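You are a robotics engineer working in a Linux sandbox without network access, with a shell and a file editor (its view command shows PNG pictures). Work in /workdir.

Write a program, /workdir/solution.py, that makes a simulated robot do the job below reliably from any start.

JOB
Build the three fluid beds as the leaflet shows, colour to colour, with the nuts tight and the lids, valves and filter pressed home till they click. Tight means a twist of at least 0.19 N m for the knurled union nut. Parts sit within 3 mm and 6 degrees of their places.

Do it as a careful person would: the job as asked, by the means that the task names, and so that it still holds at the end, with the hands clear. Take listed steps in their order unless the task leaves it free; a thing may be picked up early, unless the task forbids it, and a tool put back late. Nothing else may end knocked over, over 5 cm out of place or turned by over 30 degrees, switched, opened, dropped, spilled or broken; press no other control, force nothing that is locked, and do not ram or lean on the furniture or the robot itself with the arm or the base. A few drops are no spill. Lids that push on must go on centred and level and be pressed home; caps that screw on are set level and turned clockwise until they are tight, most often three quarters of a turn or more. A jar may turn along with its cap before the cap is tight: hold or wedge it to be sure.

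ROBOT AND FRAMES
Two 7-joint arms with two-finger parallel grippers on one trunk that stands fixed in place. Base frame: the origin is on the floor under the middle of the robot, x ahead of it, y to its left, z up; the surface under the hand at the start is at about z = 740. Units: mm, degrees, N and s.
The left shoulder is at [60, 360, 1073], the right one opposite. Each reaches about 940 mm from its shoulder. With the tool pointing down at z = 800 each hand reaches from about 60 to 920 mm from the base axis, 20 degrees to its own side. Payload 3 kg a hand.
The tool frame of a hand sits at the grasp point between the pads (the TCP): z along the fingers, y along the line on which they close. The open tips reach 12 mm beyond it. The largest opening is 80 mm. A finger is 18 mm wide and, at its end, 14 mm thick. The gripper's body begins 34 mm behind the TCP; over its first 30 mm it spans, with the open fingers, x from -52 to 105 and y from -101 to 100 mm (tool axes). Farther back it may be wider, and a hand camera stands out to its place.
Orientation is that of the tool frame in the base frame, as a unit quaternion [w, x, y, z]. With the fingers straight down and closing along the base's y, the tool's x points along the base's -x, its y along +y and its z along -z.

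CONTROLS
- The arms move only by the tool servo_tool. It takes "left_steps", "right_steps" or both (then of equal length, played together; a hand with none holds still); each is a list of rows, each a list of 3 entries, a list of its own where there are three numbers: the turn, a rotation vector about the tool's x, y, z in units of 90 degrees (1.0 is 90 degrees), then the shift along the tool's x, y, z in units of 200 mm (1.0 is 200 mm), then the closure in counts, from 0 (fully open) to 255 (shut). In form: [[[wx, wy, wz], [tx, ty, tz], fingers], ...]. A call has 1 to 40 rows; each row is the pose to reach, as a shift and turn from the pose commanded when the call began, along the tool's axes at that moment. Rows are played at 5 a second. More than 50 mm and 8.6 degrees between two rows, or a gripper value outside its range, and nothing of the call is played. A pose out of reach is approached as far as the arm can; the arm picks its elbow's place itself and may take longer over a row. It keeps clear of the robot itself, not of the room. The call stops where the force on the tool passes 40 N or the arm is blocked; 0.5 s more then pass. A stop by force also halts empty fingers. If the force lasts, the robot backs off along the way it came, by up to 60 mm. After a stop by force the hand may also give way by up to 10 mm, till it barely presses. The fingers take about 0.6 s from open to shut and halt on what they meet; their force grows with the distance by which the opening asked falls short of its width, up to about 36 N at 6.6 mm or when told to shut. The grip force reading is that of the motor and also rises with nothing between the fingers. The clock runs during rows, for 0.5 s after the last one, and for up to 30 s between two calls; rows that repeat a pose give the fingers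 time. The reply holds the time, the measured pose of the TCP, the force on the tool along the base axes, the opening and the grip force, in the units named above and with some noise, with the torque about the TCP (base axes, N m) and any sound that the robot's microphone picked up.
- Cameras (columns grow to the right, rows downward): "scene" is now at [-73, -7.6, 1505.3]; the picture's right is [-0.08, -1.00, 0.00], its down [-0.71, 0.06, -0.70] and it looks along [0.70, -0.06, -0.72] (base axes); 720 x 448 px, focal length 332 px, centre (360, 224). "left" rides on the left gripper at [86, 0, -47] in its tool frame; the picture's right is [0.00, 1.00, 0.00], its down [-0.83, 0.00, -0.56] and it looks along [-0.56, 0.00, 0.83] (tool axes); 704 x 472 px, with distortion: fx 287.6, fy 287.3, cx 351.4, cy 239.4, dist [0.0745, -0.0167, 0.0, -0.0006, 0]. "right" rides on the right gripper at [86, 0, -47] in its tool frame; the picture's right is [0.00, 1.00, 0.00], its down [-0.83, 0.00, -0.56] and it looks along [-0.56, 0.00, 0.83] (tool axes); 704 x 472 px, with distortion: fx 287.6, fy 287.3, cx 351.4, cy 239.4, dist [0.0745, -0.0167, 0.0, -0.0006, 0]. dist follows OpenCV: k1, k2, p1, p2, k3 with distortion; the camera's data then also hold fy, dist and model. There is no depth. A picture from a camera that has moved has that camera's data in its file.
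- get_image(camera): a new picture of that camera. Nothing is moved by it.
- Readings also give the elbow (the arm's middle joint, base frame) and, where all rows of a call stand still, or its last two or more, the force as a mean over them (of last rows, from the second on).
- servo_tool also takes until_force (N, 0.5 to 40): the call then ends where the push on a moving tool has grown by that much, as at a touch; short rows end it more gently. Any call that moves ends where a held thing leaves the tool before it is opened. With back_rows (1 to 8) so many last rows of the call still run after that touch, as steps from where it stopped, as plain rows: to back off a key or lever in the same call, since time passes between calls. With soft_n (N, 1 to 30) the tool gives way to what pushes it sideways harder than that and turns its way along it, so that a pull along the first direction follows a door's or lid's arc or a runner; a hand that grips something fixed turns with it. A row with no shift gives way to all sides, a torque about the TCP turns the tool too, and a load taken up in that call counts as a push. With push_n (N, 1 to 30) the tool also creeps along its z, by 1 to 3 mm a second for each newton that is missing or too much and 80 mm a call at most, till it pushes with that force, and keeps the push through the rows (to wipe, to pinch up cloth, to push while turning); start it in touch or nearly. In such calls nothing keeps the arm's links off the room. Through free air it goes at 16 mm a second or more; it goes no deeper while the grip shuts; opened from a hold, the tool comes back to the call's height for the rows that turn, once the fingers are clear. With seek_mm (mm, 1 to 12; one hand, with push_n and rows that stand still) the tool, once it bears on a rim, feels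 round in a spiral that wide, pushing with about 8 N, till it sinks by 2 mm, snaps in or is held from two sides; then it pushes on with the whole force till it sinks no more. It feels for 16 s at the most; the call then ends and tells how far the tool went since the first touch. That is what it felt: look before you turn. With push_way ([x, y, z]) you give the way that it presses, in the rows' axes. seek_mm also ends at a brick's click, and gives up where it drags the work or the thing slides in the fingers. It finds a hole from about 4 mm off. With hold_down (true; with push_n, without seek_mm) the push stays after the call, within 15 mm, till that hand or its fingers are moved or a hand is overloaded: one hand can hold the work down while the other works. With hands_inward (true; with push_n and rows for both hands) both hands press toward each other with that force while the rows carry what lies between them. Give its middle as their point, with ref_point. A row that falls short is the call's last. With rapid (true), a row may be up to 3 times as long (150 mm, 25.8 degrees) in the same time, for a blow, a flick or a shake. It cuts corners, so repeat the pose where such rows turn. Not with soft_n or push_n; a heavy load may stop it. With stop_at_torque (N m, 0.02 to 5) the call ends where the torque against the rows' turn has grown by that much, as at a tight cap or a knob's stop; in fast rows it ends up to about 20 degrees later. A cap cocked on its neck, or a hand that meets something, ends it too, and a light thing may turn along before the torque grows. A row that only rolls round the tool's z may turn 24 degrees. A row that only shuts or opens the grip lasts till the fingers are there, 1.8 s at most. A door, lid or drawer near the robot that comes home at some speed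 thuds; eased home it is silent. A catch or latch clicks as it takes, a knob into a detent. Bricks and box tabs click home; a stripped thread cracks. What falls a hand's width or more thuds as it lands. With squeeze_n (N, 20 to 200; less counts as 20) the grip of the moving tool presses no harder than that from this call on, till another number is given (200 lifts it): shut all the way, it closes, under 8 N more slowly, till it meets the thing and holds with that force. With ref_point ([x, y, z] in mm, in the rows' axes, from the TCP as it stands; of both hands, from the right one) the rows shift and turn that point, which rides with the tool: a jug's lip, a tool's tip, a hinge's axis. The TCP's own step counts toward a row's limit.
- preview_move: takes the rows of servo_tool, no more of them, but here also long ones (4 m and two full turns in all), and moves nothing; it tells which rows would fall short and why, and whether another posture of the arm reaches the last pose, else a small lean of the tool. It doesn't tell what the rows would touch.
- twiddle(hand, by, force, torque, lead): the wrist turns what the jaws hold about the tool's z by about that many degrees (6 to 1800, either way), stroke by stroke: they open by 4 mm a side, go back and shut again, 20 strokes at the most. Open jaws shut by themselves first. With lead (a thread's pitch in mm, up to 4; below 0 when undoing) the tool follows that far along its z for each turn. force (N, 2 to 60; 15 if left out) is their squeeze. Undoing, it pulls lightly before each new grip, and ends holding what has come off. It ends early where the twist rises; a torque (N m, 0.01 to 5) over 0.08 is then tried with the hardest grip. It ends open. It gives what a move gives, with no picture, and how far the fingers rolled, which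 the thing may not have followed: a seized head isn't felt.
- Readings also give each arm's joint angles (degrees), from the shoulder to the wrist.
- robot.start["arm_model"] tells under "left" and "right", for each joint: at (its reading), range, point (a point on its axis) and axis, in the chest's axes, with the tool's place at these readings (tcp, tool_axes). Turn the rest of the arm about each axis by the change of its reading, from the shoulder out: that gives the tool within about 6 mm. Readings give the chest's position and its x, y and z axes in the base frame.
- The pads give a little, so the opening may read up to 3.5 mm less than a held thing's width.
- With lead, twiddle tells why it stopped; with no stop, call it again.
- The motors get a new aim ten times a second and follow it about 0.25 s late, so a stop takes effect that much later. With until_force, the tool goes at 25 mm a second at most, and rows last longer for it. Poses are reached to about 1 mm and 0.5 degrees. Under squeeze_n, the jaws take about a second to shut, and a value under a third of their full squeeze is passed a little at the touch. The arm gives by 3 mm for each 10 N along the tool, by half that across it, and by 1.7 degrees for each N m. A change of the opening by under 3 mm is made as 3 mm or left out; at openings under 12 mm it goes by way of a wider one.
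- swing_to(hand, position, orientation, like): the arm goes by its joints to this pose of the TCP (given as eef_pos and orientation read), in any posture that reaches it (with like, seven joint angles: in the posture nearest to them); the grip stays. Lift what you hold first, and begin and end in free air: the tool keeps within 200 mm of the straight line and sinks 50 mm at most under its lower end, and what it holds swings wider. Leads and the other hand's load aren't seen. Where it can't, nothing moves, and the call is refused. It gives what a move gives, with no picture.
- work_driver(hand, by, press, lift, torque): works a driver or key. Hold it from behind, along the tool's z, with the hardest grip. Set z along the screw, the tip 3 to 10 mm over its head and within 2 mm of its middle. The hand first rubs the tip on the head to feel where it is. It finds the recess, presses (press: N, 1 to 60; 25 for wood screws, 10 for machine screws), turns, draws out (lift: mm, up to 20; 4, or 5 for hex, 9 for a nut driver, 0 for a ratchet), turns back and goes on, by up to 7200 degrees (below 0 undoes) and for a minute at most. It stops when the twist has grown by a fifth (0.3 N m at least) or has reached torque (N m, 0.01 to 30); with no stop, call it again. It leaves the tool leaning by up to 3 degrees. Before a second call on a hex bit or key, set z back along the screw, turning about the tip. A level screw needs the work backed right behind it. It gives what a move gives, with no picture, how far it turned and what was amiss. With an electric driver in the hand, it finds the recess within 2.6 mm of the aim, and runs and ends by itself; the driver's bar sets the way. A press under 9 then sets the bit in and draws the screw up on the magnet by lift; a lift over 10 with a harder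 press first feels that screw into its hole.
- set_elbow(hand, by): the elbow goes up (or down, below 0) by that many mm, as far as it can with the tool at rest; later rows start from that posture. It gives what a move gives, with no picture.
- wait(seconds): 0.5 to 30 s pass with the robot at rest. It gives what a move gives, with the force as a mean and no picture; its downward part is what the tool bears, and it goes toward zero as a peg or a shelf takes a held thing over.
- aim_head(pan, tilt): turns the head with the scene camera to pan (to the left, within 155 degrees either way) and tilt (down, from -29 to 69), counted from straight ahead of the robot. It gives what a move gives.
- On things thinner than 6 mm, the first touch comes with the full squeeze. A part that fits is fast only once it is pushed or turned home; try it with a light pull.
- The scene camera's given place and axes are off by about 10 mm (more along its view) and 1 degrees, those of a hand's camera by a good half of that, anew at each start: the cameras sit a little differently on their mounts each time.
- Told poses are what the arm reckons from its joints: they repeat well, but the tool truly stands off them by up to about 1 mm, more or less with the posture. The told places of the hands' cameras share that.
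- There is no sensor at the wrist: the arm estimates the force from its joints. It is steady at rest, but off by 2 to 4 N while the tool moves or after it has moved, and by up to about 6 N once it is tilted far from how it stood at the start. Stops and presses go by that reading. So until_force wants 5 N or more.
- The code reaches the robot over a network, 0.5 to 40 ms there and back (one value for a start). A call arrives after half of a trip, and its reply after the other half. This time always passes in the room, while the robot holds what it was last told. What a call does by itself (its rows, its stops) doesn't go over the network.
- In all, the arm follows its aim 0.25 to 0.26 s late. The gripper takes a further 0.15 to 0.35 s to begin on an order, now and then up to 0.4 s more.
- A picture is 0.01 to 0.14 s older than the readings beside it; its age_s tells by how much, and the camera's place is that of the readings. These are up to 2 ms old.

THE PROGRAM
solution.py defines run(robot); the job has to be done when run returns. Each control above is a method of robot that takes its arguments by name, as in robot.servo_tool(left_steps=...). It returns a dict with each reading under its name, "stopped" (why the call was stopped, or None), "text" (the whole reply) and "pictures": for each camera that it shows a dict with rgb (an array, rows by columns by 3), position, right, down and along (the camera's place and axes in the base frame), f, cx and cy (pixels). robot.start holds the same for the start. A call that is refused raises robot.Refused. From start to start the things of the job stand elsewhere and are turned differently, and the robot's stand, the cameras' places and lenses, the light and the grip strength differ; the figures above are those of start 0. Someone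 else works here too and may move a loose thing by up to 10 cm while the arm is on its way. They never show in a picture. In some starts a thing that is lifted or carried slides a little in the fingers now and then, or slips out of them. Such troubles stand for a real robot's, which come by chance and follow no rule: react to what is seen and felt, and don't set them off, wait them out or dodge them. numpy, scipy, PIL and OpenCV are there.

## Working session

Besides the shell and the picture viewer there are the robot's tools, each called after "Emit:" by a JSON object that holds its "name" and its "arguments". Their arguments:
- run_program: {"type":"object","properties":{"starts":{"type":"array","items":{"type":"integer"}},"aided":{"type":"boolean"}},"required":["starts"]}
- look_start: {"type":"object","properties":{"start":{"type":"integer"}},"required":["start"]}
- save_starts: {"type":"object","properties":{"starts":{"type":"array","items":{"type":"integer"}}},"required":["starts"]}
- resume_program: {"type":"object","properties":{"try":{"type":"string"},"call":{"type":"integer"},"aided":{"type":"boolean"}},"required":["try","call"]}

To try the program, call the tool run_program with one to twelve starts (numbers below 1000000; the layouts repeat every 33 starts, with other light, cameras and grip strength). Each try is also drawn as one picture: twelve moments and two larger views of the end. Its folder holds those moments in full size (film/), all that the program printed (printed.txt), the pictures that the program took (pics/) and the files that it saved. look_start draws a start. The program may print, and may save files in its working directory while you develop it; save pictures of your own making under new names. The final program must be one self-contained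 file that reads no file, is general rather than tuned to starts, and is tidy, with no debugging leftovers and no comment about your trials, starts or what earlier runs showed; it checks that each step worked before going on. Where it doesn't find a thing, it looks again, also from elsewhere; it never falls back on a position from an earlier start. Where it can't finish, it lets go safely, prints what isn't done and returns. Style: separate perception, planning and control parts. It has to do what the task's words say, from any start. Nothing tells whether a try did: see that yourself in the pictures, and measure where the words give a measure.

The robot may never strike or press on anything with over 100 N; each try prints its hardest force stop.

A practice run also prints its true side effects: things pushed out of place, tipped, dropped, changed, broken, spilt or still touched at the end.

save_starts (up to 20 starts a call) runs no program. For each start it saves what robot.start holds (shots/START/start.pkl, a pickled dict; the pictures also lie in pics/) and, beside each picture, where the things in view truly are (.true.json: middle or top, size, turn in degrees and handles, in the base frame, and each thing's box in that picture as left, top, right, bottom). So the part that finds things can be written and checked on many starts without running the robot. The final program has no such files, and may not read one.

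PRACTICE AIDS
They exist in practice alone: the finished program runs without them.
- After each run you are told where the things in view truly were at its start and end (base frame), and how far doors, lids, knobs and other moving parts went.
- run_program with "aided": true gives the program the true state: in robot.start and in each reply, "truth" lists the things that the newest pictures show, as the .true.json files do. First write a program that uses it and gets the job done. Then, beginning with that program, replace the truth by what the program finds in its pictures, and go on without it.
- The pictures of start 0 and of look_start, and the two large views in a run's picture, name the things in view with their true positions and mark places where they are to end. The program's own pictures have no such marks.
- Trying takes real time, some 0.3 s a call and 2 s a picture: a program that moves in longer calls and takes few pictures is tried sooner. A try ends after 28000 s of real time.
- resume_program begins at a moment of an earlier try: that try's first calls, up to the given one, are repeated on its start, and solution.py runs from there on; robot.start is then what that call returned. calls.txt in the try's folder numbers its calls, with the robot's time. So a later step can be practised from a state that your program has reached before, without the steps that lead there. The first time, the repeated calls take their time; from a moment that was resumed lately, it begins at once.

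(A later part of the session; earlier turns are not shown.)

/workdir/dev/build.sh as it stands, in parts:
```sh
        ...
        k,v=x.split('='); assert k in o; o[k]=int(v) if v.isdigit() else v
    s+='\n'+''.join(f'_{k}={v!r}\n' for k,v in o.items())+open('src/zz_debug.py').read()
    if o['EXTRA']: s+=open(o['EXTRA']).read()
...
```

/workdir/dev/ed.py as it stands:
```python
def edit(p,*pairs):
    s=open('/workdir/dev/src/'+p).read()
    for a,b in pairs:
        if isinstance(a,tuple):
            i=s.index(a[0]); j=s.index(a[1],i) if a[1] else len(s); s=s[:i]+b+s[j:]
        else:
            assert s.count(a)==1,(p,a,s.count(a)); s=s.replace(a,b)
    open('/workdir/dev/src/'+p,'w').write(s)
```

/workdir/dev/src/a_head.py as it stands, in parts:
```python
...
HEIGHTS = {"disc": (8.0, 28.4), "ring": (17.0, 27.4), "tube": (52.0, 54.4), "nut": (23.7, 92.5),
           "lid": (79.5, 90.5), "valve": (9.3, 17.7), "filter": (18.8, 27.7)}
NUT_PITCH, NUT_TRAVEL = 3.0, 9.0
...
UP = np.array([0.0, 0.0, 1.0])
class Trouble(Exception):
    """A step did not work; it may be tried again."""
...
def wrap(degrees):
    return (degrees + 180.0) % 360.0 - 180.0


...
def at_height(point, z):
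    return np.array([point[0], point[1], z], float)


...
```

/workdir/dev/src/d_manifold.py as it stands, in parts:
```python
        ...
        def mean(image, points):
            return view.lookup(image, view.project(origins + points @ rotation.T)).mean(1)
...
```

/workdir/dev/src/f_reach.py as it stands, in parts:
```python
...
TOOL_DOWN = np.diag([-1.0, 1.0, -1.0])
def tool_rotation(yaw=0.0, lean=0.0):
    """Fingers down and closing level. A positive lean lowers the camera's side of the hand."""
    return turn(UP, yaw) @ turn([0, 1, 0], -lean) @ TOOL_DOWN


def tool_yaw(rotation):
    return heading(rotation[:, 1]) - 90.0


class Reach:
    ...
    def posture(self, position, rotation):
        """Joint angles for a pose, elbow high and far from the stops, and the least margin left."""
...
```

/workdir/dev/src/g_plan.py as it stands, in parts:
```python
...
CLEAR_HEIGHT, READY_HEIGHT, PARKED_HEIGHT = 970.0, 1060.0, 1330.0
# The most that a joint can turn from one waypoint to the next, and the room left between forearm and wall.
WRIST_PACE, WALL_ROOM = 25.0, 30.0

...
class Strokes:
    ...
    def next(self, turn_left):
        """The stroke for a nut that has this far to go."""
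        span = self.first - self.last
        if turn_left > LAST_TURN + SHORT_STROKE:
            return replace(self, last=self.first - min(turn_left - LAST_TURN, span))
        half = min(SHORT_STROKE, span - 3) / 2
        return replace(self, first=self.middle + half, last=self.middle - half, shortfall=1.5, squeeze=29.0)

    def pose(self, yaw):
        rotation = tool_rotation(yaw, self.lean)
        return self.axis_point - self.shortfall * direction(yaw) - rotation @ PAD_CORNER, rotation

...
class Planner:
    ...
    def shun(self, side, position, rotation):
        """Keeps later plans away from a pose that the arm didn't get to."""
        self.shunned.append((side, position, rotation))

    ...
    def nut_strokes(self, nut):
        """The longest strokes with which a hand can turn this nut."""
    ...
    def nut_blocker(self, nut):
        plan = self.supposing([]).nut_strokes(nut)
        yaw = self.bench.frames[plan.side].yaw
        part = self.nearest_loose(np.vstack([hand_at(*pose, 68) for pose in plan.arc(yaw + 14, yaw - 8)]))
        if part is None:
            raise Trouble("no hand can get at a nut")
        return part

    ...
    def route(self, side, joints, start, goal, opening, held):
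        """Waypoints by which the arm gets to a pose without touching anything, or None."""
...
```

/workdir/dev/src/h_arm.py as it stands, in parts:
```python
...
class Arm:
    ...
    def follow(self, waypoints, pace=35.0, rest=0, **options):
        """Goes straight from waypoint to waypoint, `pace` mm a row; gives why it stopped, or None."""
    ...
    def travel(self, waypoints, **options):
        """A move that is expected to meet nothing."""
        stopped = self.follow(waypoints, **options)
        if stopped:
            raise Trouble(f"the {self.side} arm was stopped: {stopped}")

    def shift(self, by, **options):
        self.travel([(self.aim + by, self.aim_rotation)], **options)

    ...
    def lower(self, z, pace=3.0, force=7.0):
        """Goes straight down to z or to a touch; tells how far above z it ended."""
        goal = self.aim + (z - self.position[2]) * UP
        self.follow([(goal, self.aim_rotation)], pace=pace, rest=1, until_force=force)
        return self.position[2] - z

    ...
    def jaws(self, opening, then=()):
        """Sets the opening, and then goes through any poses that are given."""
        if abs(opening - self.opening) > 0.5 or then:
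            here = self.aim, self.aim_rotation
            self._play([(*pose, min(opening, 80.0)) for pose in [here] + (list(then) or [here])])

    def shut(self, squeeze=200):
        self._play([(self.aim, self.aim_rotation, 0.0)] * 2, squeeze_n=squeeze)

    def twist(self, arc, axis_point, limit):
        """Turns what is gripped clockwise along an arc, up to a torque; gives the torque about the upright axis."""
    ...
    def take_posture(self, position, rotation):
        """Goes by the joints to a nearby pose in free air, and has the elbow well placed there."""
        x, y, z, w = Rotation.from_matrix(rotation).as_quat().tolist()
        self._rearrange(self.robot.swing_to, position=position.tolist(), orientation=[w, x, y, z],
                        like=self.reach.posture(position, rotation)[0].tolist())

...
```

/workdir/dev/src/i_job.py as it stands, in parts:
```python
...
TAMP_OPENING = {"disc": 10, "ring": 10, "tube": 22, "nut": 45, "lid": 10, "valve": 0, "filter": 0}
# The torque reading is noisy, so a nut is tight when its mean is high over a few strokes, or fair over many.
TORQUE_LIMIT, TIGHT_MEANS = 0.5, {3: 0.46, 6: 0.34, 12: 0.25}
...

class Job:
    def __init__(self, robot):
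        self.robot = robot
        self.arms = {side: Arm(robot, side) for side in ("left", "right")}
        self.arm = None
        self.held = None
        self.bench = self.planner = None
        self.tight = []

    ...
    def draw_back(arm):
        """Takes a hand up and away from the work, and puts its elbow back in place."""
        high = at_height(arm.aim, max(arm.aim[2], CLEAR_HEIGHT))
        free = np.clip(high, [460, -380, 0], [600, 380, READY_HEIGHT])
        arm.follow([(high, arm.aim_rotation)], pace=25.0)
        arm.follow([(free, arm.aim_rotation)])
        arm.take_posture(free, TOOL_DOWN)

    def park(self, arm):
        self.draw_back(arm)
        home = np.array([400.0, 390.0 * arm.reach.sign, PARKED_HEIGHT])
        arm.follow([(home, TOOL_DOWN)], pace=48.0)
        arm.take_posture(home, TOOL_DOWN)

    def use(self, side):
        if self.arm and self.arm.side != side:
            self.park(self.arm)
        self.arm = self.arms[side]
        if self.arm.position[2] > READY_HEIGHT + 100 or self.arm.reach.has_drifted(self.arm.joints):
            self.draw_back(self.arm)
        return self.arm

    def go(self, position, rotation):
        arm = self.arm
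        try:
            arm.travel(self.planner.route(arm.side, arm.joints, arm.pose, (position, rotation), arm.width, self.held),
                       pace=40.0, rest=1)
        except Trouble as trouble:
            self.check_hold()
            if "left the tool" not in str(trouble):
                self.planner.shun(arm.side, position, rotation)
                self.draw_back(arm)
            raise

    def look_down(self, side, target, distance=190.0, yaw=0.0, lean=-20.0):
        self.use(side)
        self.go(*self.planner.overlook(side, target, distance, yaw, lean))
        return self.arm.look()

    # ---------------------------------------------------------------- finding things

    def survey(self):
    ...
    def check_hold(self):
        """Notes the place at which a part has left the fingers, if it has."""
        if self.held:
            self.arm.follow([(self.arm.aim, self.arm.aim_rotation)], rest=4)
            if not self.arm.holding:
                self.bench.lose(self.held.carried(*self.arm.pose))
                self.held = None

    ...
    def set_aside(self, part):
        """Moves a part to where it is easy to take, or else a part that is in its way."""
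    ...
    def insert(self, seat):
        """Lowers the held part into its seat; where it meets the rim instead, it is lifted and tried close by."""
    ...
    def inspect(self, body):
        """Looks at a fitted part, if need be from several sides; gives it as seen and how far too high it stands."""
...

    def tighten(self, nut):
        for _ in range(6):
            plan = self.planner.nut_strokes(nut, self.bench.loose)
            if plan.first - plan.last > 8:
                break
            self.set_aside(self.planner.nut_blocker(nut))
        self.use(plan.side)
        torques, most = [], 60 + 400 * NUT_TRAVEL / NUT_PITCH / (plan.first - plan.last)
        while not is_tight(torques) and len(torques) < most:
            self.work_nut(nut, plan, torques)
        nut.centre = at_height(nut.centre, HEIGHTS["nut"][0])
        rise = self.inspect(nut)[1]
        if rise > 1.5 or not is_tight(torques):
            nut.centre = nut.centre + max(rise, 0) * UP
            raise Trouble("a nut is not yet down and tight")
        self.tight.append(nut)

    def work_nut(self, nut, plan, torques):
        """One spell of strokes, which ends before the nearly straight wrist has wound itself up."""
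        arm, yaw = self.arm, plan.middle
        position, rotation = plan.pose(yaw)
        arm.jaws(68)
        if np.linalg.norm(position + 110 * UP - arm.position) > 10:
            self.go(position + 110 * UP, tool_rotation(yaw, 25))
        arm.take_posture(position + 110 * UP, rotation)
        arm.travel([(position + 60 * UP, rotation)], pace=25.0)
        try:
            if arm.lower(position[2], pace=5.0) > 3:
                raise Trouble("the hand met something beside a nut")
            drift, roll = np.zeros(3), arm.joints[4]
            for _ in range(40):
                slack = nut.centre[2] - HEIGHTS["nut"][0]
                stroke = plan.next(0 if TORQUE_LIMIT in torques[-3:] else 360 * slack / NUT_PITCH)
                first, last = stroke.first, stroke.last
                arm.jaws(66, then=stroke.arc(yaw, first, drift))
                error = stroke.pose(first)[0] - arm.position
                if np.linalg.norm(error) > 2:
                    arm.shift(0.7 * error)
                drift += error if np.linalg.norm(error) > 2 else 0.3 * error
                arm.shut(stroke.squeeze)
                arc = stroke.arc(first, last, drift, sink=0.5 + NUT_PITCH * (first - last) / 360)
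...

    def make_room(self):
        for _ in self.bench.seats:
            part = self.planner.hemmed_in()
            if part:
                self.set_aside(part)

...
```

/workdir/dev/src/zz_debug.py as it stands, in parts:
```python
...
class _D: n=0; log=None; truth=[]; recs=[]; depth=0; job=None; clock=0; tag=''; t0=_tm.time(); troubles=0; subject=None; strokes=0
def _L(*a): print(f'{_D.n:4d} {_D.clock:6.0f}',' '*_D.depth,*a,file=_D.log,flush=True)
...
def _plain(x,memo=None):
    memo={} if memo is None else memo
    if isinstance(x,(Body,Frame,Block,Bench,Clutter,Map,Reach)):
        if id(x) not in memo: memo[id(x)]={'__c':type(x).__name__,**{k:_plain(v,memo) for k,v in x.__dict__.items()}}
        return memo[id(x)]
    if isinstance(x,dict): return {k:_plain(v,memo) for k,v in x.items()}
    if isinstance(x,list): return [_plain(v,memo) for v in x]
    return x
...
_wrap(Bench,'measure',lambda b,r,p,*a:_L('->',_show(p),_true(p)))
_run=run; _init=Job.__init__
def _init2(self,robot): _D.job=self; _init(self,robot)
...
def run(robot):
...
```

```bash
cd /workdir/dev; cat > /tmp/e.py <<'E'
import sys; sys.path.insert(0,'/workdir/dev')
from ed import edit
edit('g_plan.py',('WRIST_PACE, WALL_ROOM = 25.0, 30.0','WRIST_PACE, WALL_ROOM = 25.0, 93.0'))
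edit('i_job.py',
(('# The torque reading is noisy','class Job:'),'''# The torque that ends a stroke on a nut, and over how many strokes its noisy reading is averaged.
TORQUE_LIMIT, TIGHT_STROKES = 0.5, 8
ATTEMPTS, TOUCHES = 12, 24


def is_tight(running, seated):
    """Whether the torque of the strokes on a nut that is down stands clearly above that of its free run."""
    idle = np.clip(np.median(running or [0]), 0.1, 0.3)
    return len(seated) >= TIGHT_STROKES and np.mean(seated[-TIGHT_STROKES:]) > idle + 0.55 * (TORQUE_LIMIT - idle)


'''),
('''        arm.follow([(home, TOOL_DOWN)], pace=48.0)
        arm.take_posture(home, TOOL_DOWN)
''','''        arm.take_posture(home, TOOL_DOWN)
        if np.linalg.norm(arm.position - home) > 20:
            arm.follow([(home, TOOL_DOWN)])
'''),
(('    def go(self','    def look_down'),'''    def go(self, position, rotation):
        """Takes the hand to a pose, if need be by way of a better posture."""
        arm = self.arm
        try:
            for remedy in (arm.raise_elbow, partial(self.draw_back, arm), None):
                waypoints = self.planner.route(arm.side, arm.joints, arm.pose, (position, rotation), arm.width, self.held)
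                if waypoints:
                    return arm.travel(waypoints, pace=40.0, rest=1)
                if remedy:
                    remedy()
            raise Trouble(f"there is no free way for the {arm.side} hand")
        except Trouble as trouble:
            self.check_hold()
            if "left the tool" not in str(trouble):
                self.planner.shun(arm.side, position, rotation)
                self.draw_back(arm)
            raise

'''),
(('    def tighten(self','    def make_room'),'''    def tighten(self, nut):
        """Runs a nut down by counted strokes, goes on till it is felt to be tight, and looks whether it is down."""
        for _ in range(6):
            plan = self.planner.nut_strokes(nut)
            if plan.first - plan.last > 8:
                break
            self.set_aside(self.planner.nut_blocker(nut))
        self.use(plan.side)
        running, seated, home = [], [], HEIGHTS["nut"][0]
        last_rise = nut.centre[2] - home
        while not is_tight(running, seated) and len(seated) < 50 and len(running) < 200:
            self.work_nut(nut, plan, running, seated)
        nut.centre = at_height(nut.centre, home)
        rise = self.inspect(nut)[1]
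        if not is_tight(running, seated) or (rise > 0.6 and not last_rise - 0.5 < rise < 2.5):
            nut.centre = nut.centre + max(rise, 0) * UP
            raise Trouble("a nut is not yet down and tight")
        self.tight.append(nut)

    def work_nut(self, nut, plan, running, seated):
        """One spell of strokes, which ends before the nearly straight wrist has wound itself up."""
        arm, yaw = self.arm, plan.middle
        position, rotation = plan.pose(yaw)
        high = at_height(position, CLEAR_HEIGHT)
        arm.jaws(68)
        if np.linalg.norm(high - arm.position) > 10:
            self.go(high, tool_rotation(yaw, 25))
            arm.take_posture(high, rotation)
        arm.travel([(position + 60 * UP, rotation)], pace=25.0)
        try:
            if arm.lower(position[2], pace=5.0) > 3:
                raise Trouble("the hand met something beside a nut")
            drift, roll = np.zeros(3), arm.joints[4]
            for _ in range(40):
                slack = nut.centre[2] - HEIGHTS["nut"][0]
                stroke = plan.next(0 if TORQUE_LIMIT in running[-2:] else 360 * slack / NUT_PITCH)
                first, last = stroke.first, stroke.last
                arm.jaws(66, then=stroke.arc(yaw, first, drift))
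                error = stroke.pose(first)[0] - arm.position
                if np.linalg.norm(error) > 2:
                    arm.shift(0.7 * error)
                drift += error if np.linalg.norm(error) > 2 else 0.3 * error
                arm.shut(stroke.squeeze)
                arc = stroke.arc(first, last, drift, sink=0.5 + NUT_PITCH * (first - last) / 360)
                (running if slack > 0.01 else seated).append(arm.twist(arc, plan.axis_point, TORQUE_LIMIT))
                yaw = first + wrap(tool_yaw(arm.rotation) - first)
                nut.centre = nut.centre - min(NUT_PITCH * (first - yaw) / 360, slack) * UP
                if is_tight(running, seated) or abs(arm.joints[4] - roll) > 28:
                    break
        finally:
            arm.jaws(68, then=plan.arc(yaw, plan.middle))
            arm.follow([(high, rotation)], pace=20.0)
        arm.take_posture(high, rotation)

'''))
edit('zz_debug.py',("_run=run; _init","""_route=Planner.route
def _route2(self,*a):
    t=_tm.process_time(); r=_route(self,*a)
    if r is None:
        b=self.bench; _pk.dump(_plain(dict(args=list(a),loose=b.loose,fitted=b.fitted)),open(f'noway{_D.n}.pkl','wb')); _L('NOWAY %.0f s'%(_tm.process_time()-t))
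    return r
Planner.route=_route2
_run=run; _init"""))
E
python /tmp/e.py; cat t_plan.py
```

```text
from load import *
S=source()
start=pickle.load(open('../shots/0/start.pkl','rb')); RE={s:S.Reach(start,s) for s in('left','right')}
def lean(R): return round(np.degrees(np.arcsin(-R[2,0])))
def route(P,s,a,*k): return P.route(s,RE[s].posture(*a)[0],a,*k)
def reach(P,part,g):
    o=P.overlook(g.side,part.centre,190,S.tool_yaw(g.rotation),-20)
    route(P,g.side,(np.array([460,380*RE[g.side].sign,1060.]),S.TOOL_DOWN),o,80,None)
    route(P,g.side,o,(S.at_height(g.position,max(part.top+32,g.position[2]+45)),g.rotation),80,None)
def aside(P,B,part,log,depth=0):
    g=P.moving_grasp(part,RE)
    if g is None:
        b=P.blocker(part)
        if b is None or depth>2: raise S.Trouble(f'cannot take {part} {part.centre}')
        log.append('blk'); aside(P,B,b,log,depth+1); return
    reach(P,part,g)
    B.loose.remove(part); e=S.resting_elevation(part); spot,yaw=P.resting_place(g.held,e,g.side); p,R=S.resting_pose(g.held,spot,yaw,e)
    route(P,g.side,(g.position+[0,0,30],g.rotation),(p+[0,0,22],R),g.width,g.held)
    q=g.held.carried(p,R).resting_on(spot[2]); B.loose.append(q); log.append(f'[{part.kind} {part.centre[0]:.0f},{part.centre[1]:.0f} {g.side[0]} l{lean(g.rotation)} w{g.width:.0f}]')
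def plan_all(B,log):
    P=S.Planner(B,RE)
    for seat in B.open_seats():
        if seat.kind=='tube' and not any(f.kind=='tube' for f in B.fitted):
            while (h:=P.hemmed_in()): log.append('hem'); aside(P,B,h,log)
        if seat.kind=='lid' and not any(f.kind=='lid' for f in B.fitted):
            for nut in [f for f in B.fitted if f.kind=='nut']:
                while (st:=P.nut_strokes(nut,B.loose)).first-st.last<8: log.append('nb'); aside(P,B,P.nut_blocker(nut),log)
                log.append(f'N{st.side[0]}{st.lean}:{st.first-st.last:.0f}')
        for k in range(6):
            part=max([p for p in B.loose if (p.kind,p.colour)==(seat.kind,seat.colour)],key=lambda p:p.centre[1])
            g=P.fitting_grasp(part,seat,RE)
            if g: break
            aside(P,B,part,log)
        reach(P,part,g); B.loose.remove(part); y=P.fitting_yaw(g.held,seat,g.side)
        r=route(P,g.side,(g.position+[0,0,30],g.rotation),S.holding_pose(g.held,B.frames[g.side].to_base(S.at_height(seat.centre,S.HEIGHTS[seat.kind][1]+15)),y),g.width,g.held)
        B.fitted.append(seat); log.append(f'{seat.kind[0]}{g.side[0]}'+str(len(r))+(f'(y{g.position[1]:.0f})' if RE[g.side].sign*g.position[1]<-150 else ''))
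if __name__=='__main__':
  for run in sys.argv[1:]:
    B=first_bench(S,run); log=[]; t0=time.time()
    try: plan_all(B,log)
    except S.Trouble as e: log.append('!!! '+str(e))
    print(run,round(time.time()-t0),' '.join(log))
```

```bash
cd /workdir; ls dev dev/src; wc -l dev/src/*.py; cp -r dev/src dev/bak/src_ctx8
```

```text
dev:
__pycache__
ba0.py
bak
base0.py
build.sh
cam0.py
ed.py
kin0.py
lg.sh
lint.py
load.py
lost.pkl
meas.py
mont.py
order.txt
par2.pkl
raw.sh
src
summ.sh
survey_run.py
t_bench.py
t_check.py
t_det.py
t_dims.py
t_elbow.py
t_fore.py
t_held.py
t_lost.py
t_meas.py
t_merit.py
t_nut.py
t_pics.py
t_plan.py
t_pres.py
t_refind.py
t_resid.py
t_route.py
t_seat.py
t_shove.py
t_show.py
t_slid.py
t_survey.py
tw.sh
x_drop.py
x_nonuts.py
x_ring.py
x_seek.py

dev/src:
a_head.py
b2_colour.py
b_view.py
c_body.py
d_manifold.py
e_parts.py
f_reach.py
g_plan.py
h_arm.py
i_job.py
zz_debug.py
   147 dev/src/a_head.py
    52 dev/src/b2_colour.py
   121 dev/src/b_view.py
   137 dev/src/c_body.py
   180 dev/src/d_manifold.py
   465 dev/src/e_parts.py
   127 dev/src/f_reach.py
   502 dev/src/g_plan.py
   151 dev/src/h_arm.py
   520 dev/src/i_job.py
   121 dev/src/zz_debug.py
  2523 total
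```

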